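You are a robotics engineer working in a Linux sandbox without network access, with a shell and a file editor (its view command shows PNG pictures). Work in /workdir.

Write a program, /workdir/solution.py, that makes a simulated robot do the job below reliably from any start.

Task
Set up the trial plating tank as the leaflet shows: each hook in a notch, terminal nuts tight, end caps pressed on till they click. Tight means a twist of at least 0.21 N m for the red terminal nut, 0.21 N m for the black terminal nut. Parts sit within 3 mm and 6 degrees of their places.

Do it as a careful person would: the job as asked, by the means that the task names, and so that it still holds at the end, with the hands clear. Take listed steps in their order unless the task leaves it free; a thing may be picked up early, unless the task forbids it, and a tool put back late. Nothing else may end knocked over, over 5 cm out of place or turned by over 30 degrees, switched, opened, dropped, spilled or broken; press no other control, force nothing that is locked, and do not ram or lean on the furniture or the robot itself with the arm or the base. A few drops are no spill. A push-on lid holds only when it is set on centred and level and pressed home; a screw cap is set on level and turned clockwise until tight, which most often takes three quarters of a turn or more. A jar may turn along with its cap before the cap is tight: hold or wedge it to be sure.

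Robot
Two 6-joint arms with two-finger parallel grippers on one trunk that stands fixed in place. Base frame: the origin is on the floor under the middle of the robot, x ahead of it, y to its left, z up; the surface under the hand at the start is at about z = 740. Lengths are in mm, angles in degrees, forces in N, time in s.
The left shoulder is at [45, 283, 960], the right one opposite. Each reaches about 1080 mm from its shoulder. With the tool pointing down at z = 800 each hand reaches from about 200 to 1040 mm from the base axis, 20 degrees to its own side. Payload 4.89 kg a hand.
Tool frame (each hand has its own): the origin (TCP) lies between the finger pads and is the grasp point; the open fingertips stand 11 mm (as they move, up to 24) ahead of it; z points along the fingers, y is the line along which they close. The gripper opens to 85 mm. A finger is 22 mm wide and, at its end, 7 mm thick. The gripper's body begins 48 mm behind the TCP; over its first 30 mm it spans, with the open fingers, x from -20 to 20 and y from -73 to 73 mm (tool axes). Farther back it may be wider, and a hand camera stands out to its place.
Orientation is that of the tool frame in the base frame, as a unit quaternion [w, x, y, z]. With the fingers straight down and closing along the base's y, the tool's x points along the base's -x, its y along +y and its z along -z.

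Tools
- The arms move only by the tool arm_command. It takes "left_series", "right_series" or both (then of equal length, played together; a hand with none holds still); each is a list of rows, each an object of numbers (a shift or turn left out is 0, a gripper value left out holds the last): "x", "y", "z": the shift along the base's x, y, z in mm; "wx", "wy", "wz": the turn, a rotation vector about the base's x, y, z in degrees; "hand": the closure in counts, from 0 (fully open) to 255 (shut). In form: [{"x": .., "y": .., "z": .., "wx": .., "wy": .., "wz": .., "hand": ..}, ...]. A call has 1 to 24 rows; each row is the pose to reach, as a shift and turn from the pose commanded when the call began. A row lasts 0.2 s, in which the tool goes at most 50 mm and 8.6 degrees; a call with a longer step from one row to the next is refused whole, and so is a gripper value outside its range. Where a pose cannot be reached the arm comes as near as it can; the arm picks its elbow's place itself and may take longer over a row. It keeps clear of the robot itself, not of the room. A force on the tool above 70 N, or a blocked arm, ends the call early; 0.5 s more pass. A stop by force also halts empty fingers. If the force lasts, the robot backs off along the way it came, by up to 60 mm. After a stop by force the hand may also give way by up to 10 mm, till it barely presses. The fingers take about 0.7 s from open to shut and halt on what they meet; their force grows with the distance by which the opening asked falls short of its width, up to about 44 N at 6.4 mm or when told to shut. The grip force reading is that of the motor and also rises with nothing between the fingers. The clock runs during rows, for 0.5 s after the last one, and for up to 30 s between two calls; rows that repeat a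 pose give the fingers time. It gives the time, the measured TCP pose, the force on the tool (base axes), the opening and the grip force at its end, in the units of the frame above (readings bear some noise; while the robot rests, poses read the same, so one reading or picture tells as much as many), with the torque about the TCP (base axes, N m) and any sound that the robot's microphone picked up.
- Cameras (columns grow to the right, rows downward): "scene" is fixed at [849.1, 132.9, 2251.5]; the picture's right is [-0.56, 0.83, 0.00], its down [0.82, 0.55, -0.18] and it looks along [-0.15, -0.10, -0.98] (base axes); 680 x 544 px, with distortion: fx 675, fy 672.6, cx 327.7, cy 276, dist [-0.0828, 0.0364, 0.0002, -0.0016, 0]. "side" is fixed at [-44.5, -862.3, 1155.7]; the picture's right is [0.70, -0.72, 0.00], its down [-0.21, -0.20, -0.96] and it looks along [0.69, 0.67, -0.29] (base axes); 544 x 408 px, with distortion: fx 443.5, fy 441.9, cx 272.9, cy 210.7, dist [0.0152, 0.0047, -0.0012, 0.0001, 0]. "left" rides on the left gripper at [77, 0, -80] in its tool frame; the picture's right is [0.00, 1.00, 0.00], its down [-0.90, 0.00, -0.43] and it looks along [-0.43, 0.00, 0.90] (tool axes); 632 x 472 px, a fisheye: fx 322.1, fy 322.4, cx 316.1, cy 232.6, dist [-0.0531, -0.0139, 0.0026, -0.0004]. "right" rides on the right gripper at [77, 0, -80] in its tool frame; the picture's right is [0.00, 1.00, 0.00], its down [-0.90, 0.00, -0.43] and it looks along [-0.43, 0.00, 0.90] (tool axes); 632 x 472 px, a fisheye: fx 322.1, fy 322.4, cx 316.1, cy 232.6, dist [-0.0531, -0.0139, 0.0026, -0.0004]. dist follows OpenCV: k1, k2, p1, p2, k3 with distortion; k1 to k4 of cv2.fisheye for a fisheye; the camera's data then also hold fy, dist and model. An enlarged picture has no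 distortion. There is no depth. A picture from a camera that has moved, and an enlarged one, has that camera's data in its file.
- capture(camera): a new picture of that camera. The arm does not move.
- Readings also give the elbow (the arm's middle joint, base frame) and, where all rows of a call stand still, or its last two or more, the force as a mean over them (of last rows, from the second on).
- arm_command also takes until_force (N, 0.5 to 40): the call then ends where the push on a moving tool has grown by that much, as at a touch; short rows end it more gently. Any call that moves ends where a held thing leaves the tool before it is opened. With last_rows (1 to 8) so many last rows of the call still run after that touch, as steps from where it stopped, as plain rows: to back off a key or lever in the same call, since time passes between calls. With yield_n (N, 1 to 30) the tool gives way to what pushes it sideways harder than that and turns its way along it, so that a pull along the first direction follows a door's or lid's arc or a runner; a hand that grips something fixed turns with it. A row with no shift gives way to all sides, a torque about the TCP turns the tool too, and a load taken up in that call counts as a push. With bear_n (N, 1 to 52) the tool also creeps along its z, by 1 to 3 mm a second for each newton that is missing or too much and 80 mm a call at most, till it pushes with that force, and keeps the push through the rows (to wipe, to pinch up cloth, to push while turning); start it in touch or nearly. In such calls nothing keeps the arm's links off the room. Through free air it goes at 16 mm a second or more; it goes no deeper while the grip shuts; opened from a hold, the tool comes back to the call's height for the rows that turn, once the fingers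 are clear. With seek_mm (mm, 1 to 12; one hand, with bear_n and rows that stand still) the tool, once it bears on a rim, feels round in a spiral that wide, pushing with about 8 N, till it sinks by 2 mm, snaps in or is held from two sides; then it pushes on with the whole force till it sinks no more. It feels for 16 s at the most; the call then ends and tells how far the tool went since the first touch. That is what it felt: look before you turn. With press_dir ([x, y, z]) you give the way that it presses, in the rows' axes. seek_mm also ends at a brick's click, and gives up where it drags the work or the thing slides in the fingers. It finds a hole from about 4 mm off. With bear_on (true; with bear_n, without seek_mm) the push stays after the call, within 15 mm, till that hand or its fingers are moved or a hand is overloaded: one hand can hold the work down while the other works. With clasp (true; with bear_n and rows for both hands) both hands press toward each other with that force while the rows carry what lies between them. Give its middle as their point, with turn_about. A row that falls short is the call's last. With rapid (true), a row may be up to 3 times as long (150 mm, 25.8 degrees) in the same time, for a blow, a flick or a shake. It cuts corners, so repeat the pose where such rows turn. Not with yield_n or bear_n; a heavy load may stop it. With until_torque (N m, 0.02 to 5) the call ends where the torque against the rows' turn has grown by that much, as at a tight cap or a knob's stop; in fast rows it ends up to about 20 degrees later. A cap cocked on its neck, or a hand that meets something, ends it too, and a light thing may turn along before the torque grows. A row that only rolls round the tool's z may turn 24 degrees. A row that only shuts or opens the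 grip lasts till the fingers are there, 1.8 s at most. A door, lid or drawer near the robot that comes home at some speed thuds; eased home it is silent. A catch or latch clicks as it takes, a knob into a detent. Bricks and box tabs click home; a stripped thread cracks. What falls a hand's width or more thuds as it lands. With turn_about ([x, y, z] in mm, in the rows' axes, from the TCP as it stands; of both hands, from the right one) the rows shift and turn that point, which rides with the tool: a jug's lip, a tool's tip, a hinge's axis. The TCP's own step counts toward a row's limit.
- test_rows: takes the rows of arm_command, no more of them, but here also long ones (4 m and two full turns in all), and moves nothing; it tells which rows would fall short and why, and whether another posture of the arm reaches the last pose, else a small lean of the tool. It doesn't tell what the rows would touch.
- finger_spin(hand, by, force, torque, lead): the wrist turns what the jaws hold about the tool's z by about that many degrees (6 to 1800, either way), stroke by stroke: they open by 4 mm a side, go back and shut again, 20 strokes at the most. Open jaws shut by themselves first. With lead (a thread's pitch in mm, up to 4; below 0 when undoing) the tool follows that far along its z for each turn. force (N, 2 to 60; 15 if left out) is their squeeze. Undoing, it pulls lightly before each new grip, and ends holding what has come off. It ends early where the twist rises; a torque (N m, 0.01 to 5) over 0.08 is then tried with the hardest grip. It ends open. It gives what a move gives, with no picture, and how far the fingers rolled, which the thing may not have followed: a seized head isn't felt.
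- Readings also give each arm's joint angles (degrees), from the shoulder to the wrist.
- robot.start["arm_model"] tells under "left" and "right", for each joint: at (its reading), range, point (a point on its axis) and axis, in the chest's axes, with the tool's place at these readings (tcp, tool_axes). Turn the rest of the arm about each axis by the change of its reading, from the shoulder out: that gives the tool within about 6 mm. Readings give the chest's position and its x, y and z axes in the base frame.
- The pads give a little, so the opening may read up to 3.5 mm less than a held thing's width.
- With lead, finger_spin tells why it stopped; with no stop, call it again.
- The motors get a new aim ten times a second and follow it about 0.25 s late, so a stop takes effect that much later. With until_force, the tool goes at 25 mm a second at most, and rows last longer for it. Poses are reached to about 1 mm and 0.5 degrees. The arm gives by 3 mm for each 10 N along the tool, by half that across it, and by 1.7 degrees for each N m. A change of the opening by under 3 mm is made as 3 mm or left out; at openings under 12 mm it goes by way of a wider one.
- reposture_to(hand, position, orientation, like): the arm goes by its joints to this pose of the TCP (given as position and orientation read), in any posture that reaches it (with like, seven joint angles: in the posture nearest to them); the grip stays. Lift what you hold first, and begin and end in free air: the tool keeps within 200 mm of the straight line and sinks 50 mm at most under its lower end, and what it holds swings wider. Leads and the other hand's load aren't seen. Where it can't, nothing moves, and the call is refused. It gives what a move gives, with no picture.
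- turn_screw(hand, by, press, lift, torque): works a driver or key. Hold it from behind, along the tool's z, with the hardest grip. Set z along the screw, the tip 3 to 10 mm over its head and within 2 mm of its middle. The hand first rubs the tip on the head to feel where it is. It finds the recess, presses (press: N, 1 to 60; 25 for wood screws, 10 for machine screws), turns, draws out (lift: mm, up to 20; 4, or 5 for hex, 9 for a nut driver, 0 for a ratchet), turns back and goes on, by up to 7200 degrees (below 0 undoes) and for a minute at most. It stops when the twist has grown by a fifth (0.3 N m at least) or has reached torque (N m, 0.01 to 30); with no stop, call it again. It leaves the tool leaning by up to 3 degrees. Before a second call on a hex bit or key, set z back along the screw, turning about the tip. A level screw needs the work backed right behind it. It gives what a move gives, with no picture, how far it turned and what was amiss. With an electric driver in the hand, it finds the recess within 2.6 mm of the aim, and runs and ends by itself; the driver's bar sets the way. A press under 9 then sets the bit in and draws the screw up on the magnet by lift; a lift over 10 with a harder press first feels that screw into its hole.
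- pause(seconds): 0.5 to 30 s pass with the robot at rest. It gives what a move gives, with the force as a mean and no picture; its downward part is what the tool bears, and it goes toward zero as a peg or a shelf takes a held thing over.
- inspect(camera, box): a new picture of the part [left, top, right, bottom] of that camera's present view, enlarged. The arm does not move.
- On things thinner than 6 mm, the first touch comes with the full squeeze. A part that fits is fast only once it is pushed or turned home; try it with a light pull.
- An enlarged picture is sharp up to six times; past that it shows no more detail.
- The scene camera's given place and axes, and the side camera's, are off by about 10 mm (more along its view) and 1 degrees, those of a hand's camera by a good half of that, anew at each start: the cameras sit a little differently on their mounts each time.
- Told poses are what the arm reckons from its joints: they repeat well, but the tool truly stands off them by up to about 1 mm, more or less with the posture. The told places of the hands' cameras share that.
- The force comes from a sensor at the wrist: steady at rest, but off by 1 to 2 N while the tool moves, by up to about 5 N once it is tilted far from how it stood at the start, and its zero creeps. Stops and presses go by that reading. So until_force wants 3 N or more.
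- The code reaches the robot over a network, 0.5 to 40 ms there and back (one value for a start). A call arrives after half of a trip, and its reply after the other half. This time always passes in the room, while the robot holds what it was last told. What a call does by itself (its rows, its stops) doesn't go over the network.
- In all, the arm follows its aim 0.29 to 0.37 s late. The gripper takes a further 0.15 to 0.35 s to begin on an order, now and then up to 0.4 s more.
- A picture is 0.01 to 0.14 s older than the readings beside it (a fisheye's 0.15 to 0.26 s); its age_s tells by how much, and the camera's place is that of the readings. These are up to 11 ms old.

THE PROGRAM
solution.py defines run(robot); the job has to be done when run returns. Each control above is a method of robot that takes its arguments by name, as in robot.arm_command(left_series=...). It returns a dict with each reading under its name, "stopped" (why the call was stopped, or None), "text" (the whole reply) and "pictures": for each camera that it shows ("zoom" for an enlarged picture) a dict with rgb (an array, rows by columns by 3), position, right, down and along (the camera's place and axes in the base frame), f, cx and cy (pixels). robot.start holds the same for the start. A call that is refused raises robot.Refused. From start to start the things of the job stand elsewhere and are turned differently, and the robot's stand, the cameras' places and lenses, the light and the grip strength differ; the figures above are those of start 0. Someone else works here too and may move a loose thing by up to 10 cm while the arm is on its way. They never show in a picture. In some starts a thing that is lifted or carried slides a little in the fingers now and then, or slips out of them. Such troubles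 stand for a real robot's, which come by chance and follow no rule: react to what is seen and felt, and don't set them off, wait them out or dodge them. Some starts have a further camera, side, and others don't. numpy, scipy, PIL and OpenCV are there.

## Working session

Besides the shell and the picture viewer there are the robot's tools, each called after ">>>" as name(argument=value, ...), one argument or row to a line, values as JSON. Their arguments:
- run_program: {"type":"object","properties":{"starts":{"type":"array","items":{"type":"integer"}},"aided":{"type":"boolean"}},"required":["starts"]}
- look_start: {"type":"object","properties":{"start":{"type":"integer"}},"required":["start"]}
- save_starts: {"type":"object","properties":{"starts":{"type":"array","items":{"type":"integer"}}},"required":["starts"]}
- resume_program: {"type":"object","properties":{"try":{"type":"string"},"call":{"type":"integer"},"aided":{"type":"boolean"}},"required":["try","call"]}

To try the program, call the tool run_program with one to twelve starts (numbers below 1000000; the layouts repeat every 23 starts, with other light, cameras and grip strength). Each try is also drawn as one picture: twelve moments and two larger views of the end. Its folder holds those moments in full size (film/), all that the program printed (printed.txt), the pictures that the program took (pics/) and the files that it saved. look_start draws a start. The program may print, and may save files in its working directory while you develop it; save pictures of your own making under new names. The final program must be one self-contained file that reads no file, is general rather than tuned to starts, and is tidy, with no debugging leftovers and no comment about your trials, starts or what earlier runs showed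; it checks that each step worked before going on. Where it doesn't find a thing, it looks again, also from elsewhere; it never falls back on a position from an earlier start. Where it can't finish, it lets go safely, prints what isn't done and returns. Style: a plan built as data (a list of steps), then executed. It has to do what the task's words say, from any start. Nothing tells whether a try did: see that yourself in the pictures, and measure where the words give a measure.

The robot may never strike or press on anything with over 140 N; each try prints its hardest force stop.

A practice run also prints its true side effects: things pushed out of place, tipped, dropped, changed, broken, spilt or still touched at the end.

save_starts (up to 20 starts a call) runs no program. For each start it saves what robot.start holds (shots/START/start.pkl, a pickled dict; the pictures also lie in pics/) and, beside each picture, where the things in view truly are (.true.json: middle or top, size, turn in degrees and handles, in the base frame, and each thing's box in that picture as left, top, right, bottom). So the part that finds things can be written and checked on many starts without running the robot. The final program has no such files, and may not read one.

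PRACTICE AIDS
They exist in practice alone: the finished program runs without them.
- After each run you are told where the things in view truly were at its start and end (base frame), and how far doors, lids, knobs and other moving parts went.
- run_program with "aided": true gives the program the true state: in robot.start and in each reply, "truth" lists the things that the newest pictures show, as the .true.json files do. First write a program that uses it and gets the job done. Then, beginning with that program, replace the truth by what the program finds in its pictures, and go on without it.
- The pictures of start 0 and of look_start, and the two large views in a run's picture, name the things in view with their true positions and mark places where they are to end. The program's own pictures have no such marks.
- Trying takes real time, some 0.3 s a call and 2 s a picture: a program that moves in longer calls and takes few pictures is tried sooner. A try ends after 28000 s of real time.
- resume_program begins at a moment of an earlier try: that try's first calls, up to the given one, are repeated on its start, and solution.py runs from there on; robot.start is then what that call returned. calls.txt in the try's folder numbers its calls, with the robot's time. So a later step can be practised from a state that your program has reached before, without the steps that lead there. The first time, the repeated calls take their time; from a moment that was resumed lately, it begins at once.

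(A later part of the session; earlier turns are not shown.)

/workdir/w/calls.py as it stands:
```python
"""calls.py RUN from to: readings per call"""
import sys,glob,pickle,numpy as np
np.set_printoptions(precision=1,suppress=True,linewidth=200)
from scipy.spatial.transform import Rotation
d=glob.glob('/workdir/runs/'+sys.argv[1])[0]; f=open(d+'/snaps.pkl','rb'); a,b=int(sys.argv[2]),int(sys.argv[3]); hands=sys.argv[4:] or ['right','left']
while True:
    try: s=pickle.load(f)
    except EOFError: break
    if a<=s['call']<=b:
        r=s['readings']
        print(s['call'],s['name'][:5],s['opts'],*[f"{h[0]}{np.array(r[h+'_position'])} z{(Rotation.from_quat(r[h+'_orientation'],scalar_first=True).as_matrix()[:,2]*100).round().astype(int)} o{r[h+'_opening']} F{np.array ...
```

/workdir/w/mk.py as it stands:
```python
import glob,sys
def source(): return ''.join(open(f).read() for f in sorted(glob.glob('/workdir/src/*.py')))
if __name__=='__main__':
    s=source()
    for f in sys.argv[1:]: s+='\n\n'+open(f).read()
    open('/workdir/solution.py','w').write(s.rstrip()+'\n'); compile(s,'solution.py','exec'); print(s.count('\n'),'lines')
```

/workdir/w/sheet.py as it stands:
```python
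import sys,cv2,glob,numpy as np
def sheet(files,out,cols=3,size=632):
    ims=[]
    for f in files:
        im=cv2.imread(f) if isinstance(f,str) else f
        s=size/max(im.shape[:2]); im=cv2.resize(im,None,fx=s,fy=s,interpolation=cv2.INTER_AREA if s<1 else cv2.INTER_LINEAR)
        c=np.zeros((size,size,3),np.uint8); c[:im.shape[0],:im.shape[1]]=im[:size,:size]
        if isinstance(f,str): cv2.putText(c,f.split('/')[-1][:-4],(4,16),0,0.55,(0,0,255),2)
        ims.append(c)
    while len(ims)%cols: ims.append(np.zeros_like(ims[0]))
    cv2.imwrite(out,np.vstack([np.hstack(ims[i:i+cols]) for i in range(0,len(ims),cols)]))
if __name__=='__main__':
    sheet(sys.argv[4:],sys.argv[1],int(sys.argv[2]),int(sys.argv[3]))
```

```bash
cd /workdir && export OMP_NUM_THREADS=1 OPENBLAS_NUM_THREADS=1; awk '/STEP 8/{p=1} /STEP 9/{p=0} p' runs/032_start120/trace.txt | cut -c1-170 | awk 'NR<10 || NR>0 && !/put_down/ || NR%14==0' | tail -40; awk '/STEP 8/{p=1} /STEP 9/{p=0} p' runs/032_start120/trace.txt | grep -c "! put_down"; python3 w/calls.py 032_start120 444 458 right | cut -c1-200
```

```text
1244 c492 > relocate <rack [662, -375, 798] z[-0.0, 0.0, 1.0] s0.63>
1263 c507 > confirm <panel [810, -323, 744] z[0.96, 0.17, 0.23] s0.64> False
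1276 c516 = confirm True
1276 c516 > confirm <panel [597, -306, 747] z[-0.22, 0.97, 0.14] s0.63> False
1289 c525 = confirm True
1289 c525 > confirm <panel [382, -376, 744] z[-0.71, -0.66, 0.23] s0.61> False
1300 c534 = confirm True
1300 c534 > confirm <anode [559, -372, 745] z[-0.02, 0.98, 0.22] s0.77> False
1311 c543 = confirm True
1311 c543 > confirm <anode [724, -545, 744] z[0.9, -0.37, 0.22] s0.79> False
1323 c552 = confirm True
1323 c552 > confirm <anode [800, -487, 745] z[0.21, -0.95, 0.21] s0.76> False
1336 c561 = confirm True
1336 c561 > confirm <anode [444, -260, 745] z[-0.27, 0.94, 0.22] s0.71> False
1349 c570 = confirm True
1349 c570 > confirm <cap [388, -177, 749] z[0.01, -0.0, 1.0] s0.66> False
1361 c579 = confirm True
1361 c579 > confirm <cap [504, -360, 749] z[0.01, 0.0, 1.0] s0.64> False
1372 c588 = confirm True
1372 c588 > confirm <cap [524, -283, 749] z[0.0, 0.01, 1.0] s0.62> False
1383 c597 = confirm True
1383 c597 > confirm <red nut [372, -1, 752] z[-0.44, 0.9, -0.01] s0.59> False
1394 c606 = confirm True
1394 c606 > pick pick red nut l c5.3 w27 tip[0, -5, 19] rel135 tilt45 at[376, -11, 753] back red nut
1411 c612  sight True 0.55 [-0.4, 0.2, -0.4] n37
1424 c620  unshifted True 0.66 28.10 n38
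1424 c620 > hand_over pass red nut r c3.6 w27 tip[0, 0, 7] rel0 tilt72 at[506, 158, 907] back red nut
1440 c627  gauge 2 0.67 0.67 [-0.0, -0.5, 0.3, 0.2, -0.4, 0.0] n39
1454 c635 > seat seat red nut r c0.0 w27 tip[0, 0, 6] rel0 tilt1 at[650, -194, 873] back red nut
1475 c642  align 0.58 [0.4, -1.1] [[0.7, -0.1]]
1475 c642  gauge 2 0.51 0.51 [0.2, -0.0, -0.0, 0.4, -0.7, 0.0] n40
1475 c642  align 0.61 [0.7, -1.1] [[0.1, -0.1]]
1475 c642  shows_seated True 0.62 [-0.9, 0.3, -0.4, -0.1, -0.3, 0.3] n41
1481 c646  lower 8.38 [0.9, 0.3, 0.0]
1489 c647  spin 150.00
1554 c649  spin 940.00
1621 c653  spin 900.00
1656 c655  STOPPED finger_spin the twist at the wrist rose to the torque asked for
1656 c655  spin 181.00
1656 c655  tighten [0.9, 0.3, 3.4]
27
445 arm_c {} r[ 978.1 -539.7  838.2] z[ 33 -15 -93] o42.2 F[0.7 0.  0.2] q[-15  61   0  50 131  93 -37]  
446 arm_c {} r[ 977.7 -539.9  837.1] z[ 33 -14 -93] o42.2 F[0.9 0.2 0.2] q[-15  61   0  50 132  93 -37]  
447 arm_c {} r[ 978.1 -538.7  838.1] z[ 32 -15 -93] o42.2 F[ 1.2 -0.2 -0.2] q[-15  61   0  49 131  94 -37]  
448 arm_c {'until_force': 8} r[1001.1 -550.3  772.4] z[ 32 -15 -93] o42.2 F[0.7 0.1 0.7] q[-15  70   0  42 132  94 -37]  
449 arm_c {} r[1001.1 -550.3  772.7] z[ 32 -15 -93] o26.6 F[ 0.6 -0.4  1.4] q[-15  70   0  42 132  94 -37]  
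450 arm_c {'until_force': 12} r[1000.4 -550.5  842.1] z[ 32 -15 -93] o26.6 F[ 0.9 -0.7 -0.7] q[-15  65   0  40 126  94 -37]  
451 pause {'seconds': 0.5} r[1000.5 -550.5  842.2] z[ 32 -15 -93] o26.6 F[ 0.7 -0.4 -0.7] q[-15  65   0  40 126  94 -37]  
453 arm_c {} r[ 456.4 -693.1  859.9] z[-50 -50 -71] o26.6 F[-0.8  1.2 -1.1] q[-31  23   0 116 125 133 -96]  
454 arm_c {} r[403.5 -53.2 833.1] z[-10  23 -97] o26.6 F[ 0.   0.4 -0.3] q[ 24  16   0 125 140  75 -91]  
455 arm_c {} r[375.   -2.9 833.6] z[-11  23 -97] o26.6 F[ 0.5  0.1 -0.9] q[ 31  17   0 123 142  75 -84]  
456 pause {'seconds': 0.5} r[375.2  -3.2 833.7] z[-11  23 -97] o26.6 F[ 0.6  0.3 -0.7] q[ 31  17   0 123 142  75 -84]  
458 arm_c {'until_force': 5} r[375.5  -2.4 783.9] z[-11  23 -97] o26.6 F[ 0.2  0.4 -0.2] q[ 31  24   0 124 150  75 -84]  
```

```bash
cd /workdir; ls; wc -l src/*; cat w/lib.py
```

```text
cache
cache2
pics
runs
shots
solution.py
src
src_ctx10
src_ctx11
src_ctx12
src_ctx13
src_ctx4
src_ctx6
src_ctx7
src_ctx8
src_ctx9
src_pretidy
start0
w
   135 src/00_head.py
   150 src/10_shape.py
    83 src/15_models.py
   173 src/20_fit.py
   120 src/30_world.py
   394 src/40_arm.py
   158 src/50_lines.py
   358 src/55_detect.py
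   323 src/60_scout.py
   480 src/70_grips.py
   136 src/75_room.py
   135 src/78_inspect.py
   419 src/80_work.py
    47 src/90_job.py
  3111 total
import glob,json,pickle,sys,time,os,types
sys.path.insert(0,'/workdir/w')
import mk
open('/workdir/w/_sol.py','w').write(mk.source())
from _sol import *
import _sol as sol
from sheet import sheet
np.set_printoptions(precision=2,suppress=True,linewidth=170)
def loadview(f,arm,pos,opening=85):
    j=json.load(open(f[:-3]+'json')); j['rgb']=cv2.imread(f)[:,:,::-1].copy(); v=View(j,arm.name,pose(frame(j['along'],j['right'])@MOUNT[:3,:3].T,pos),arm.cast); v.name=f
    v.blinds=[Thing('fingers',finger_shape(opening),None)]; arm.place(v); return v
def draw(v,things,others=(),crop=None,up=1):
    im=v.rgb[:,:,::-1].copy(); im=cv2.resize(im,None,fx=up,fy=up,interpolation=cv2.INTER_CUBIC); allp=[]
    for k,t in enumerate(things):
        p,_=visible_edges(t.shape,t.pose,v,[o for o in others if o is not t])
        px=(v.project(apply(t.pose,p))[0]+0.5)*up-0.5; allp+=list(px)
        for q in px: cv2.circle(im,tuple((q*16).astype(int)),20,[(255,0,255),(0,255,0),(255,128,0),(0,0,255)][k%4],-1,cv2.LINE_AA,4)
    if crop and allp:
        a=np.array(allp); c=(a.min(0)+a.max(0))/2; h=int((a.max(0)-a.min(0)).max()/2*1.15+10)
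        im=cv2.getRectSubPix(im,(2*h,2*h),tuple(map(float,c)))
    return im
def truth(s):
    seen={}
    for f in glob.glob(f'/workdir/shots/{s%23}/pics/*.true.json'):
        for th in json.load(open(f))['things']: seen[(th['name'],tuple(th['centre']))]=th
    return list(seen.values())
class FakeRobot:
    def __init__(s,k): s.start=pickle.load(open(f'/workdir/shots/{k%23}/start.pkl','rb'))
def startof(d): return int(d.rstrip('/').split('start')[-1])
def loadrun(d):
    """uncalibrated views of a survey run: rig, overview views, finger views"""
    rig=Rig(FakeRobot(startof(d))); fs=sorted(glob.glob(d+'/pics/*zoom.png'),key=lambda f:int(os.path.basename(f).split('_')[0]))
    if os.path.exists(d+'/log.json'): meta=json.load(open(d+'/log.json'))['views']
    else: meta=[dict(hand=m[0],tag='over',opening=85,pos=m[1][0]) for m in pickle.load(open(d+'/views.pkl','rb'))]
    out={}
    for f,m in zip(fs,meta):
        v=loadview(f,rig.arms[m['hand']=='left'],m['pos'],m['opening']); v.meta=m; out.setdefault(m['tag'],[]).append(v)
    return rig,out
def plot_lines(L,W,things=(),out='w/a.png',x=(330,1130),y=(-750,600),s=1.4,pts=None):
    im=np.full((int((x[1]-x[0])*s),int((y[1]-y[0])*s),3),255,np.uint8)
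    P=lambda X:(np.stack([y[1]-X[...,1],x[1]-X[...,0]],-1)*s*16).astype(int)
    for X,w in zip(L,W):
        c=cv2.applyColorMap(np.uint8([[np.clip((X[:,2].mean()-735)/160*255,0,255)]]),cv2.COLORMAP_TURBO)[0,0].tolist(); p=P(X)
        cv2.line(im,tuple(p[0]),tuple(p[1]),c,1,cv2.LINE_AA,4)
    if pts is not None:
        for p in P(pts): cv2.circle(im,tuple(p),16,(0,160,0),-1,cv2.LINE_AA,4)
    for t in things:
        for p in P(apply(t.pose,t.shape.points)): cv2.circle(im,tuple(p),10,(255,0,255),-1,cv2.LINE_AA,4)
        cv2.putText(im,'%s %.2f'%(t.kind[:7],t.score),tuple(P(t.middle)//16),0,0.4,(0,0,0),1)
    if out: cv2.imwrite(out,im)
    return im

def prepared(d):
    """calibrated overview with its lines (cached)"""
    rig,V=loadrun(d); views=V['over']
    if not os.path.exists(d+'/prep.pkl'):
        calibrate(rig.arms,views); L,W=raise_lines(views,BENCH); pickle.dump(([(a.mount,a.zeros) for a in rig.arms],L,W),open(d+'/prep.pkl','wb'))
    cal,L,W=pickle.load(open(d+'/prep.pkl','rb'))
    for a,c in zip(rig.arms,cal): a.mount,a.zeros=c
    for vs in V.values():
        for v in vs: rig.arms[v.hand=='left'].place(v)
    return rig,V,L,W
def load_things(rig,d,drop=()):
    rig.world.things=[Thing(k,SHAPES[k],T,s) for k,T,s in pickle.load(open(d+'/things.pkl','rb')) if k not in drop]; rig.world.top=rig.world.tank.pose[2,3]
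def replay(d,state='state'):
    """rig with the run's calibration and things, and its views"""
    rig,V=loadrun(d); S=pickle.load(open(d+'/'+state+'.pkl','rb'))
    for a,c in zip(rig.arms,S['cal']): a.mount,a.zeros=c
    for a,c in zip(rig.arms,S.get('cast',())): a.cast[:]=c
    for vs in V.values():
        for v in vs: rig.arms[v.hand=='left'].place(v)
    rig.world.things=[Thing(k,SHAPES[k],T,s) for k,T,s,_ in S['things']]; rig.world.top=S['top']
    rig.world.clutter=None if S['clutter'] is None else cKDTree(S['clutter'])
    V['all']=sorted(sum(V.values(),[]),key=lambda v:v.meta['call'])
    return rig,V
NAMES={'trial tank':'tank','nickel anode':'anode','brass test panel':'panel','immersion heater':'heater','stem thermometer':'thermometer','red terminal nut':'red nut','end cap':'cap','black terminal nut':'black nut'}
def compare(world,s):
    out=[]
    for th in truth(s):
        k=NAMES.get(th['name'],th['name']); c=[t for t in world.all(k)]
        if not c: out.append(f'{k}:MISSING {th["centre"]}'); continue
        t=min(c,key=lambda t:norm(t.middle-th['centre'])); e=norm(t.middle-th['centre']); ti=angle_between(t.pose[:3,2],EZ)-th['tilt']
        if e>3 or abs(ti)>6: out.append(f"{k}{th['centre']} tilt {th['tilt']}: off {e:.0f} {ti:.0f}")
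    return out
def surveyof(s): return [d for d in sorted(glob.glob(f'/workdir/runs/01[12]_start{s}'))][-1]
def keyof(start): return '%d_%d_%d'%(start['left_position'][0]*10,start['right_position'][1]*10,start['pictures']['scene']['position'][0]*10)
def world_of(s):
    rig=Rig(FakeRobot(s)); f=f'/workdir/cache/{keyof(rig.robot.start)}.pkl'; S=pickle.load(open(f if os.path.exists(f) else surveyof(s)+'/state.pkl','rb'))
    for a,c in zip(rig.arms,S['cal']): a.mount,a.zeros=c
    rig.world.things=[Thing(k,SHAPES[k],T,sc) for k,T,sc,_ in S['things']]; rig.world.top=S['top']; rig.world.clutter=cKDTree(S['clutter']); return rig
def place_arm(arm,T,opening=None):
    r=arm.rig.readings=dict(arm.rig.readings); r[arm.name+'_position']=T[:3,3]; r[arm.name+'_orientation']=Rotation.from_matrix(T[:3,:3]).as_quat(scalar_first=True)
    if opening is not None: r[arm.name+'_opening']=opening
def at(run,call):
    """rig as it was at a call of a traced run"""
    d=glob.glob('/workdir/runs/'+run)[0]; rig=Rig(FakeRobot(startof(d))); f=open(d+'/snaps.pkl','rb'); S=None
    while True:
        try: s=pickle.load(f)
        except EOFError: break
        if s['call']>call: break
        if 'things' in s: S=s
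        last=s
    base=pickle.load(open(d+'/survey.pkl','rb')); rig.world.top=base['top']; rig.world.clutter=cKDTree(base['clutter']); rig.world.bystanders=cKDTree(base.get('by',np.zeros((0,3))))
    def mk(t): return Thing(t['kind'],SHAPES[t['kind']],t['pose'],t['score'],None if t['seat'] is None else PLAN[t['seat']],False,t['failed'],t['rests'],t['home'])
    rig.world.things=[mk(t) for t in S['things']]; rig.readings=last['readings']
    for a,c,h in zip(rig.arms,base['cal'],last['arms']):
        a.mount,a.zeros=c; a.held=None if h[0] is None else mk(h[0]); a.grip,a.width,a.firm=h[1:]
    return rig
def world_run(d):
    d=glob.glob('/workdir/runs/'+d)[-1]; rig=Rig(FakeRobot(startof(d))); S=pickle.load(open(d+'/survey.pkl','rb'))
    for a,c in zip(rig.arms,S['cal']): a.mount,a.zeros=c
    rig.world.things=[Thing(k,SHAPES[k],T,sc) for k,T,sc,_ in S['things']]; rig.world.top=S['top']; rig.world.clutter=cKDTree(S['clutter']); return rig
def latest():
    seen={}
    for d in sorted(glob.glob('/workdir/runs/0[2-9]*')):
        if os.path.exists(d+'/survey.pkl') and int(d.split('/')[-1][:3]) not in (23,25,26): seen[startof(d)%23]=d.split('/')[-1]
    return seen

def views_of(run,c0,c1):
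    """rig at call c0 and the views taken between two calls"""
    d=glob.glob('/workdir/runs/'+run)[0]; rig=at(run,c0); S=pickle.load(open(d+'/survey.pkl','rb'))
    for a,c in zip(rig.arms,S.get('cast',())): a.cast[:]=c
    meta=json.load(open(d+'/log.json'))['views']; fs=sorted(glob.glob(d+'/pics/*zoom.png'),key=lambda f:int(os.path.basename(f).split('_')[0]))
    return rig,[loadview(f,rig.arms[m['hand']=='left'],m['pos'],m['opening']) for f,m in zip(fs,meta) if c0<m['call']<=c1]
```

```bash
cd /workdir; cat src/40_arm.py
```

```text
# ---------------------------------------------------------------------------------------------
# An arm: its build, its moves and its camera
# ---------------------------------------------------------------------------------------------

UPPER_ARM, FOREARM, WRIST_OFFSET, WRIST_LINK, TOOL_LENGTH = 425.0, 392.0, 133.3, 100.0, 242.0
DOWN = np.diag([-1.0, 1.0, -1.0])
MOUNT = pose(frame((-0.4305, 0, 0.9026), EY), (77, 0, -80))
WIDE_OPEN, STAND_OFF, LOW_CARRY, LINKS = 85.0, 70.0, 70.0, 14
GRAZE = -5.0  # the clearance at which the balls round an arm, which are larger than it, may mean a touch
COUNTS = ((0, 18.4, 45.2, 85.2), (255, 200, 120, 0))
BODY_BALLS = np.array(
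    [(0, 0, z, 39) for z in range(-115, -300, -25)] + [(0, 0, -TOOL_LENGTH, 50)]
    + [(x, y, -62, 14) for x in (-3, 3) for y in (-12, 0, 12)] + [(0, y, -84, 24) for y in (-22, 0, 22)]
    + [(-41, y, z, 16) for y in (-7, 7) for z in (-92, -108)]
    + [(82, 0, -98, 22), (62, 0, -104, 15), (45, 0, -108, 15)], float)


@cache
def gripper_balls(opening, fine=False):
    """Balls (x, y, z, radius in the tool frame) that fill the fingers, their links and the body."""
    h, tip = opening / 2, finger_reach(opening)
    elbow = [np.interp(opening, (0, 18, 45, 85), v) for v in ((55, 58, 61, 63), (-64, -68, -75, -88))]
    links = [np.linspace(a, b, n) for a, b, n in (((h + 7.5, tip - 45), (12.5, -77), 5), (elbow, (35, -92), 3),
                                                  ((h + 7.5, tip - 45), (h + 27, tip - 50), 3),
                                                  ((h + 27, tip - 50), elbow, 5))]
    if fine:
        half = [(x, h + 3.5, tip - z, 3.5) for x in np.linspace(-7.5, 7.5, 4) for z in np.linspace(3.5, 35, 7)]
        half += [(x, h + y, tip - 1, 1) for x in np.linspace(-8, 8, 5) for y in (1, 6)]
        half += [(x, h + 9.5, tip - z, 4.3) for x in (-3, 3) for z in np.linspace(10, 42, 6)]
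        half += [(x, y, z, 8.5) for x in (-13, 0, 13) for y, z in np.vstack(links)]
    else:
        half = [(x, h + 5, tip - z, 9) for x in (-5, 5) for z in (6, 18, 30)]
        half += [(0, y, z, 20) for y, z in (links[0][1], links[3][0], links[3][-1])]
    return np.vstack([half, np.array(half) * (1, -1, 1, 1), BODY_BALLS + (0, 0, 0, 3 * fine)])


class Arm:
    """rig holds the robot, the latest readings, the world and both arms. held is the part in the
    fingers, grip its pose in the tool frame and width its size between the pads; the grip is firm
    if it is known well enough to seat the part. claims are tool poses that the other arm keeps off."""

    def __init__(self, rig, name):
        self.rig, self.name, self.side = rig, name, 1 if name == "right" else -1
        start = rig.robot.start
        self.base = np.add(start["chest position"], start["arm_model"][name]["point"][0])
        self.limits = np.delete(np.array(start["arm_model"][name]["range"]), 2, 0).T + [[6], [-6]]
        self.limits[1, 0], self.limits[0, 2], self.limits[:, 4] = 60, 14, (22, 158)
        self.lens = {key: value for key, value in start["pictures"][name].items() if key != "rgb"}
        self.mount, self.zeros, self.cast = MOUNT, np.zeros(6), np.ones(3)
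        self.held, self.grip, self.width, self.firm, self.snagged, self.claims = None, None, 0.0, False, False, []
        self.home = pose(DOWN, (400, -560 * self.side, 1130))

    @property
    def other(self):
        return next(arm for arm in self.rig.arms if arm is not self)

    def reading(self, key):
        return np.array(self.rig.readings[f"{self.name}_{key}"], float)

    @property
    def opening(self):
        return float(self.reading("opening"))

    @property
    def push(self):
        """The force that the tool exerts along its fingers."""
        return -dot(self.reading("ft_force"), self.pose[:3, 2])

    @property
    def holds(self):
        """Is there anything between the shut fingers?"""
        self.rig.rest()
        return self.opening > min(self.width / 3, 2)

    @property
    def hand(self):
        return Thing("fingers", finger_shape(round(self.opening)), self.pose)

    @property
    def load(self):
        """The held part, at the pose that it has now."""
        return Thing(self.held.kind, self.held.shape, self.pose @ self.grip)

    @property
    def pose(self):
        R = Rotation.from_quat(self.reading("orientation"), scalar_first=True).as_matrix()
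        return self.corrected(pose(R, self.reading("position")))

    def corrected(self, told):
        """Where the tool stands when the arm reckons it at this pose, given the errors of the joints' zeros."""
        return self.frames(self.solve(told) + self.zeros)[0]

    # --- kinematics, elbow up

    def solve(self, T):
        z = T[..., :3, 2]
        wrist = T[..., :3, 3] - TOOL_LENGTH * z - self.base
        swing = np.degrees(np.arctan2(wrist[..., 1], wrist[..., 0])
                           - self.side * np.arcsin(np.minimum(WRIST_OFFSET / norm(wrist[..., :2]), 1)))
        out, across = bearing(swing), bearing(swing + 90)
        link = unit(cross(z, across))
        r, h = ((wrist - WRIST_LINK * link) * out).sum(-1), wrist[..., 2] - WRIST_LINK * link[..., 2]
        elbow = np.arccos(np.clip((r * r + h * h - UPPER_ARM ** 2 - FOREARM ** 2) / (2 * UPPER_ARM * FOREARM), -1, 1))
        lift = np.arctan2(r, h) - np.arctan2(FOREARM * np.sin(elbow), UPPER_ARM + FOREARM * np.cos(elbow))
        pitch = np.degrees(lift + elbow - np.arctan2((link * out).sum(-1), link[..., 2])) + 90
        roll = np.degrees(np.arctan2((link * T[..., :3, 1]).sum(-1), -(link * T[..., :3, 0]).sum(-1)))
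        return np.stack([self.side * swing, np.degrees(lift), np.degrees(elbow), (pitch + 76) % 360 - 76,
                         angle_between(z, self.side * across), self.side * roll], -1)

    def joints(self, T):
        """Joint angles for tool poses; NaN where they are out of reach."""
        q = self.solve(T)
        return np.where(((q > self.limits[0]) & (q < self.limits[1])).all(-1, keepdims=True), q, np.nan)

    def reaches(self, T):
        return np.isfinite(self.joints(T)[..., 0])

    def tension(self, q, within):
        """A cost of up to 1 for joint angles that come within so many degrees of their limits."""
        return np.maximum(0, 1 - np.minimum(q - self.limits[0], self.limits[1] - q).min(1) / within)

    def frames(self, q):
        """Tool poses for joint angles, and balls (centres, radii) that fill the arm's links."""
        out, inward = bearing(self.side * q[..., 0]), self.side * bearing(self.side * q[..., 0] + 90)

        def leaning(degrees):
            return out * np.sin(np.radians(degrees))[..., None] + EZ * np.cos(np.radians(degrees))[..., None]

        elbow = self.base + UPPER_ARM * leaning(q[..., 1])
        knuckle = elbow + FOREARM * leaning(q[..., 1] + q[..., 2])
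        pitch = q[..., 1] + q[..., 2] - q[..., 3] + 90
        link, joint = leaning(pitch), knuckle + WRIST_OFFSET * inward
        lean, roll = np.radians(q[..., 4:5]), np.radians(self.side * q[..., 5:])
        z = inward * np.cos(lean) + leaning(pitch + 90) * np.sin(lean)
        x = -link * np.cos(roll) - cross(z, link) * np.sin(roll)
        balls = [(elbow + (knuckle - elbow) * s, 72 - 16 * s) for s in np.linspace(0, 1, 8)]
        balls += [(elbow + 138 * inward, 70), (knuckle - 25 * inward, 54), (knuckle + 60 * inward, 46), (joint, 50),
                  (joint - 30 * link, 46), (joint + 50 * link, 44)]
        centres, radii = zip(*balls)
        return pose(frame(z, x), joint + WRIST_LINK * link + TOOL_LENGTH * z), np.stack(centres, -2), np.array(radii)

    def balls(self, q, opening=None, load=True):
        """Coarse balls over the whole arm and what it holds."""
        T, links, radii = self.frames(q)
        local = gripper_balls(round(self.opening) if opening is None else opening)
        if self.held and load:
            skin = apply(self.grip, self.held.shape.sparse_skin)
            local = np.vstack([local, np.c_[skin, np.full(len(skin), 3.0)]])
        return np.concatenate([links, apply(T, local[:, :3])], -2), np.r_[radii, local[:, 3]]

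    @property
    def angles(self):
        return self.solve(self.pose)

    def clearance(self, q, mind_other=True, opening=None, skip=None, links_only=False):
        """How far the arm stays off everything at these joint angles; negative if out of reach.
        With things to skip, what it holds is left out too."""
        result, valid = np.full(len(q), -99.0), np.isfinite(q[:, 0])
        if valid.any():
            centres, radii = self.frames(q[valid])[1:] if links_only else self.balls(q[valid], opening, skip is None)
            off_trunk = (centres[:, 9:, 0] - radii[9:] - 90).min(1)
            gap = np.minimum(self.rig.world.clearance(centres, radii, skip or ()), off_trunk)
            if mind_other:
                gap = np.minimum(gap, self.off_other(centres, radii))
            result[valid] = gap
        return result

    def off_other(self, centres, radii):
        """How far sets of balls stay off the other arm."""
        others, sizes = self.other.balls(self.other.solve(np.array([self.other.pose, *self.other.claims])))
        apart = np.min([(cdist(centres.reshape(-1, 3), one) - sizes).min(1) for one in others], 0)
        return (apart.reshape(len(centres), -1) - radii).min(1)

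    # --- moves

    def command(self, rows, **options):
        reply = self.rig.call("arm_command", **{f"{self.name}_series": rows}, **options)
        return reply["stopped"]

    def follow(self, poses, **options):
        """Go through the poses, a row each. Tells why the arm stopped early, if it did."""
        for first in range(0, len(poses), 24):
            here = self.pose
            rows = [dict(zip(("x", "y", "z", "wx", "wy", "wz"),
                             np.r_[T[:3, 3] - here[:3, 3], rotvec(T[:3, :3] @ here[:3, :3].T)].tolist()))
                    for T in poses[first:first + 24]]
            stopped = self.command(rows, **options)
            if stopped:
                return stopped
        return None

    def miss(self, T):
        return differ(T, self.pose)

    def glide(self, poses, **options):
        stopped = self.follow(poses, **options)
        if stopped or max(self.miss(poses[-1])) > 6:
            raise Setback(f"the {self.name} arm did not get there ({stopped})")

    def line(self, T, step=30.0):
        self.glide(between(self.pose, T, step, 7))

    def feel(self, poses, force):
        """Go slowly through the poses until the tool meets something. Gives what is left of the way."""
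        stopped = self.follow(poses, until_force=force)
        if stopped and "was asked" not in stopped:
            raise Setback(f"the {self.name} arm was {stopped}")
        return self.miss(poses[-1])[0]

    def creep(self, T, force, step=5.0):
        return self.feel(between(self.pose, T, step, 2), force)

    def relax(self):
        """Give way till the tool no longer pushes."""
        self.command([{}] * 6, yield_n=3)

    def back_off(self):
        self.creep(self.pose @ shift(z=-STAND_OFF), 12)

    def settle(self, T, within=0.3):
        """Take out what is left of the way to T."""
        for _ in range(3):
            distance, angle = self.miss(T)
            if distance < within and angle < within / 2:
                return
            self.line(T)

    def sweep(self, a, b, step=15.0):
        """Joint angles from a to b, so close that no part of the tool goes much over step at a time."""
        q = np.linspace(a, b, 12)
        T = self.frames(q)[0]
        turns = norm(rotvec(T[1:, :3, :3] @ np.swapaxes(T[:-1, :3, :3], 1, 2)))
        count = np.maximum(norm(np.diff(T[:, :3, 3], axis=0)), 5.5 * turns).max() * 11 / step
        return np.linspace(a, b, int(count) + 2)[1:]

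    def round_tank(self, T):
        """The tool, turned as at T, at places that put the held part round the tank and over its
        height. For a small part there are low places too, also beside T."""
        if not self.held:
            return []
        world, part = self.rig.world, Thing(self.held.kind, self.held.shape, T @ self.grip)
        places = apply(world.tank.pose, [(x, y, 0) for x in (-190, 0, 190) for y in (-180, -20, 140) if x or y != -20])
        places[:, 2] = part.middle[2] + max(0, world.top + POST_TOP + 45 - part.skin[:, 2].min())
        if part.kind in SMALL:
            beside = part.middle + np.vstack([radius * compass(60, radius) for radius in (60, 110)])
            places = np.vstack([places, beside, np.vstack([places, beside]) * (1, 1, 0) + (world.top + LOW_CARRY) * EZ])
        return moved(T, places - part.middle)

    def roadmap(self, goal, ends, margin):
        """Free joint angles, the two ends first, and the cost of going from each to each. A held
        part had better stay over the open bench, and a small one, which would bounce, low over it."""
        random = self.rig.random
        spots = [pose(DOWN, (x, y * self.side, 1130)) for x in (400, 550) for y in (-500, -250, 0)]
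        for T in (self.pose, goal):
            spots += [moved(T, (-back, 0, up)) for up in (0, 40, 100, 200) for back in (0, 100) if up or back]
            spots += [moved(T, (-200, 0, 300)), T @ shift(z=-50), T @ shift(z=-130), *self.round_tank(T)]
            spots += list(moved(T, random.normal((0, 0, 30), 35, (30 * (margin < 6), 3))))
        nodes = np.vstack([self.joints(np.array(spots)), ends.mean(0) + random.normal(0, 30, (40, 6)),
                           *(end + random.normal(0, 12, (10, 6)) for end in ends)])
        nodes = nodes[((nodes > self.limits[0]) & (nodes < self.limits[1])).all(1)]
        nodes = np.vstack([ends, nodes[self.clearance(nodes) > margin]])
        cost = cdist(*[nodes * (1, 1, 1, 0.6, 0.6, 0.4)] * 2) + 3
        if self.held:
            tools = self.frames(np.linspace(nodes[:, None], nodes, 8))[0]
            places = tools[..., :3, :] @ self.grip @ [*self.held.shape.middle, 1]
            fall = np.maximum(places[..., 2] - self.rig.world.top, LOW_CARRY) * (self.held.kind in SMALL)
            cost *= 1 + (5 * self.rig.world.perilous(places) + (fall / 110) ** 2).mean(0)
        return nodes, cost

    def route(self, goal):
        """Joint angles to pass on a free way to the goal: the shortest path through a lazily tested
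        roadmap. Only the first leg may be as tight as the place where the arm stands."""
        ends = np.array([self.angles, self.joints(goal)])
        here, there = self.clearance(ends)
        if there < GRAZE:
            raise Setback(f"the {self.name} arm cannot reach that")
        for margin in np.minimum((20, 8, 5, 3), np.clip(here, GRAZE, there)) - 1.5:
            (nodes, cost), free = self.roadmap(goal, ends, margin), set()
            for _ in range(200):
                length, before = dijkstra(cost, indices=0, return_predecessors=True)
                if not np.isfinite(length[1]):
                    break
                path = [1]
                while path[0]:
                    path.insert(0, before[path[0]])
                for a, b in zip(path, path[1:]):
                    least = margin if a else min(margin, here - 1.5)
                    if (a, b) not in free and self.clearance(self.sweep(nodes[a], nodes[b])).min() < least:
                        cost[a, b] = cost[b, a] = np.inf
                        break
                    free.add((a, b))
                else:
                    return nodes[path]
        raise Setback(f"no free way for the {self.name} arm")

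    def travel(self, goal):
        """Go to a pose round whatever is in the way; the other arm makes room if its hand is empty."""
        if not self.other.held and self.crowds(goal):
            self.other.park()
        self.go_by(self.route(goal))

    def go_by(self, path):
        """Follow a path of joint angles. A bar may swing in the fingers, so the arm feels its way with one."""
        legs = [self.sweep(a, b, 32 if self.held else 42) for a, b in zip(path, path[1:])]
        poses = self.frames(np.vstack([np.vstack([leg, leg[-1:]]) for leg in legs])[:-1])[0]
        if not (self.held and self.held.kind in BARS):
            return self.glide(poses)
        poses = np.concatenate([self.pose[None], poses])
        try:
            self.glide(poses[1:], until_force=8)
        except Setback:
            reached, self.snagged = norm(poses[:, :3, 3] - self.pose[:3, 3]).argmin(), True
            self.follow(between(self.pose, poses[max(reached - 1, 0)]))
            raise

    def crowds(self, goal):
        """Does the direct way to a pose lead near the other arm?"""
        q = self.joints(goal)
        return np.isfinite(q[0]) and self.off_other(*self.balls(self.sweep(self.angles, q, 60))).min() < 120

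    @property
    def parked(self):
        return max(self.miss(self.home)) < 10

    def park(self):
        """Get out of the way, if there is a free way to do so."""
        if not self.parked:
            with suppress(Setback):
                self.go_by(self.route(self.home))

    def spread(self, opening):
        self.command([{"hand": float(np.round(np.interp(opening, *COUNTS)))}])

    def reopen(self, opening):
        """Bring the empty fingers to an opening, elsewhere if they might catch on anything here."""
        widths = np.linspace(self.opening, opening, 5)
        if np.ptp(widths) > 3 and min(self.clearance(self.angles[None], True, round(width))[0] for width in widths) < 5:
            self.park()
        self.spread(opening)

    # --- pictures

    def picture(self, points=None, margin=10.0, window=(150, 130, 482, 136)):
        """An enlarged picture round the points, or else of a wide window that leaves the fingers out."""
        if points is not None:
            p = apply(inverse(self.pose @ self.mount), points)
            off_axis = np.arctan2(norm(p[:, :2]), p[:, 2])[:, None]
            bent = off_axis * np.polyval([*self.lens["dist"][::-1], 1], off_axis ** 2)
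            pixels = unit(p[:, :2]) * bent * self.lens["f"] + (self.lens["cx"], self.lens["cy"])
            middle, half = (pixels.max(0) + pixels.min(0)) / 2, np.maximum(np.ptp(pixels, axis=0) / 2 + margin, 50)
            half = np.minimum(half, 190)
            middle = np.clip(middle, half, np.array([631, 471]) - half)
            window = [*(middle - half), *(middle + half)]
        self.rig.rest()
        picture = self.rig.robot.inspect(camera=self.name, box=[int(v) for v in window])["pictures"]["zoom"]
        axes = frame(picture["along"], picture["right"])
        view = View(picture, self.name, pose(axes @ MOUNT[:3, :3].T, self.reading("position")), self.cast)
        view.blinds = [self.hand, self.other.hand]
        self.place(view)
        return view

    def place(self, view):
        view.blinds[0].pose = self.corrected(view.told)
        view.pose = view.blinds[0].pose @ self.mount

    def aimed(self, eyes, targets, headings, above=8.0):
        """Tool poses with the camera at the eyes and the targets that far above its axis; the
        tops of the pictures lie away from the headings."""
        down = bearing(headings) + 0.5 * EZ
        along = unit(targets - eyes)
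        camera = pose(frame(along, cross(down, along)), eyes) @ turn(EX, -above)
        return camera @ inverse(self.mount)


class Rig:
    def __init__(self, robot):
        self.robot, self.readings, self.rested, self.heard = robot, robot.start, True, ""
        self.world, self.random = World(), np.random.default_rng(0)
        self.arms = [Arm(self, name) for name in HANDS]

    def call(self, name, **arguments):
        try:
            self.readings = getattr(self.robot, name)(**arguments)
        except self.robot.Refused as refusal:
            raise Setback(f"{name} was refused: {refusal}") from None
        self.rested, self.heard = name == "pause", self.heard + str(self.readings.get("heard") or "")
        return self.readings

    def rest(self):
        """Let the arms come to a standstill, so that a picture and its readings agree."""
        if not self.rested:
            self.call("pause", seconds=0.5)
```

```bash
cd /workdir; export OMP_NUM_THREADS=1 OPENBLAS_NUM_THREADS=1; python3 w/tr.py '032_start120' 430 480 | cut -c1-220 | head -70; cat src/30_world.py
```

```text
032_start120 
# ---------------------------------------------------------------------------------------------
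# What is known of the bench, for keeping clear of it
# ---------------------------------------------------------------------------------------------

class World:
    """The bench top and the things found on it. Of whatever else is there, clutter holds the points
    where something may stand, and bystanders those where something surely does."""

    def __init__(self):
        self.top, self.things, self.clutter, self.bystanders = BENCH, [], None, cKDTree(np.zeros((0, 3)))

    def all(self, *kinds):
        return [thing for thing in self.things if thing.kind in kinds]

    @property
    def tank(self):
        return self.all("tank")[0]

    @property
    def wall(self):
        shelves = self.all("shelf")
        return shelves[0].pose[0, 3] + 225 if shelves else self.tank.middle[0] + 400

    @property
    def front(self):
        """Where the bench ends toward the robot."""
        return self.wall - BENCH_DEPTH

    def in_tank(self, point, height=DECK - 15):
        return bool((np.abs(apply(inverse(self.tank.pose), point)) < (118, 96, height)).all())

    @property
    def strays(self):
        """The loose parts that lie in the tank or on it."""
        places = {part: np.abs(apply(inverse(self.tank.pose), part.middle)) for part in self.loose}
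        return [part for part, (x, y, z) in places.items()
                if self.in_tank(part.middle) or x < 170 and y < 125 and z > DECK - 15]

    def burdens(self, part):
        """The loose parts that lie on a part and would be lifted with it."""
        lifted = part.skin + np.outer((3, 6, 9, 12), EZ)[:, None]
        gaps = {other: other.distance(part.skin).min() for other in self.loose if other is not part}
        return [other for other, gap in gaps.items() if gap < 4 and other.distance(lifted).min() < min(gap, 0) - 0.7]

    def perilous(self, points):
        """From which points a falling part might go into the tank, bounce far, or miss the bench."""
        local = apply(inverse(self.tank.pose), points)
        over_tank = (np.abs(local[..., :2] - (0, -20)) < (145, 115)).all(-1)
        return over_tank | (local[..., 2] > 290) | (points[..., 0] < self.front + 80)

    def without(self, *things):
        return [thing for thing in self.things if thing not in things]

    @property
    def loose(self):
        return [thing for thing in self.all(*STOCK) if thing.kind not in FIXTURES and not thing.seat]

    def riders(self, fixture):
        """What goes along when a fixture is slid."""
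        seated = [thing for thing in self.things if thing.seat and fixture.kind == "tank"]
        return seated + [part for part in self.loose if fixture.distance(part.skin).min() < 3 and (
            np.abs(apply(inverse(fixture.pose), part.middle)[:2]) < fixture.shape.bounds[1, :2]).all()]

    def carry(self, fixture, T):
        """Give a fixture a new pose, and its riders with it."""
        change = T @ inverse(fixture.pose)
        for thing in [fixture, *self.riders(fixture)]:
            thing.pose = change @ thing.pose

    @contextmanager
    def supposing(self, gone=()):
        """Think some things away for a while; any change of poses meanwhile is undone too."""
        things, poses = self.things, [thing.pose for thing in self.things]
        self.things = self.without(*gone)
        try:
            yield
        finally:
            self.things = things
            for thing, T in zip(things, poses):
                thing.pose = T

    def gaps(self, centres, radii, skip=(), far=30.0, bench=True, clutter=True):
        """Distance (far at most) from each ball to the nearest obstacle."""
        points = centres.reshape(-1, 3).astype(np.float32)
        sizes = np.broadcast_to(radii, centres.shape[:-1]).ravel().astype(np.float32)
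        gap = np.minimum(points[:, 2] - self.top - sizes, far) if bench else np.full(len(points), float(far))
        if not len(points):
            return gap.reshape(centres.shape[:-1])
        low, high = (points - sizes[:, None]).min(0) - far, (points + sizes[:, None]).max(0) + far
        for thing in self.without(*skip):
            half = np.abs(thing.pose[:3, :3]) @ (thing.shape.bounds[1] - thing.shape.middle)
            middle = thing.middle
            if (middle - half > high).any() or (middle + half < low).any():
                continue
            near = np.nonzero(np.abs(points[:, 2] - middle[2]) < half[2] + sizes + far)[0]
            near = near[(np.abs(points[near, :2] - middle[:2]) < half[:2] + sizes[near, None] + far).all(1)]
            if len(near):
                gap[near] = np.minimum(gap[near], thing.distance(points[near]) - sizes[near])
        if clutter and self.clutter is not None:
            distance = self.clutter.query(points, distance_upper_bound=far + sizes.max())[0]
            gap = np.minimum(gap, distance - sizes)
        return gap.reshape(centres.shape[:-1])

    def clearance(self, centres, radii, skip=(), far=30.0, **options):
        return self.gaps(centres, radii, skip, far, **options).min(-1, initial=far)

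    def distance(self, points, skip=(), far=30.0):
        """From each point to the nearest thing that has been found."""
        return self.gaps(points, 0, skip, far, bench=False, clutter=False)

    def snags(self, centres, radii):
        """For each set of balls, a cost for touching clutter."""
        return 2.5 * (self.clearance(centres, radii, self.things, 1, bench=False) < 0)

    def intrusion(self, centres, radii):
        """For each set of balls, a cost for coming near bystanders."""
        gap = (self.bystanders.query(centres, distance_upper_bound=30)[0] - radii).min(-1)
        return np.clip(5 - gap, 0, 10)
```

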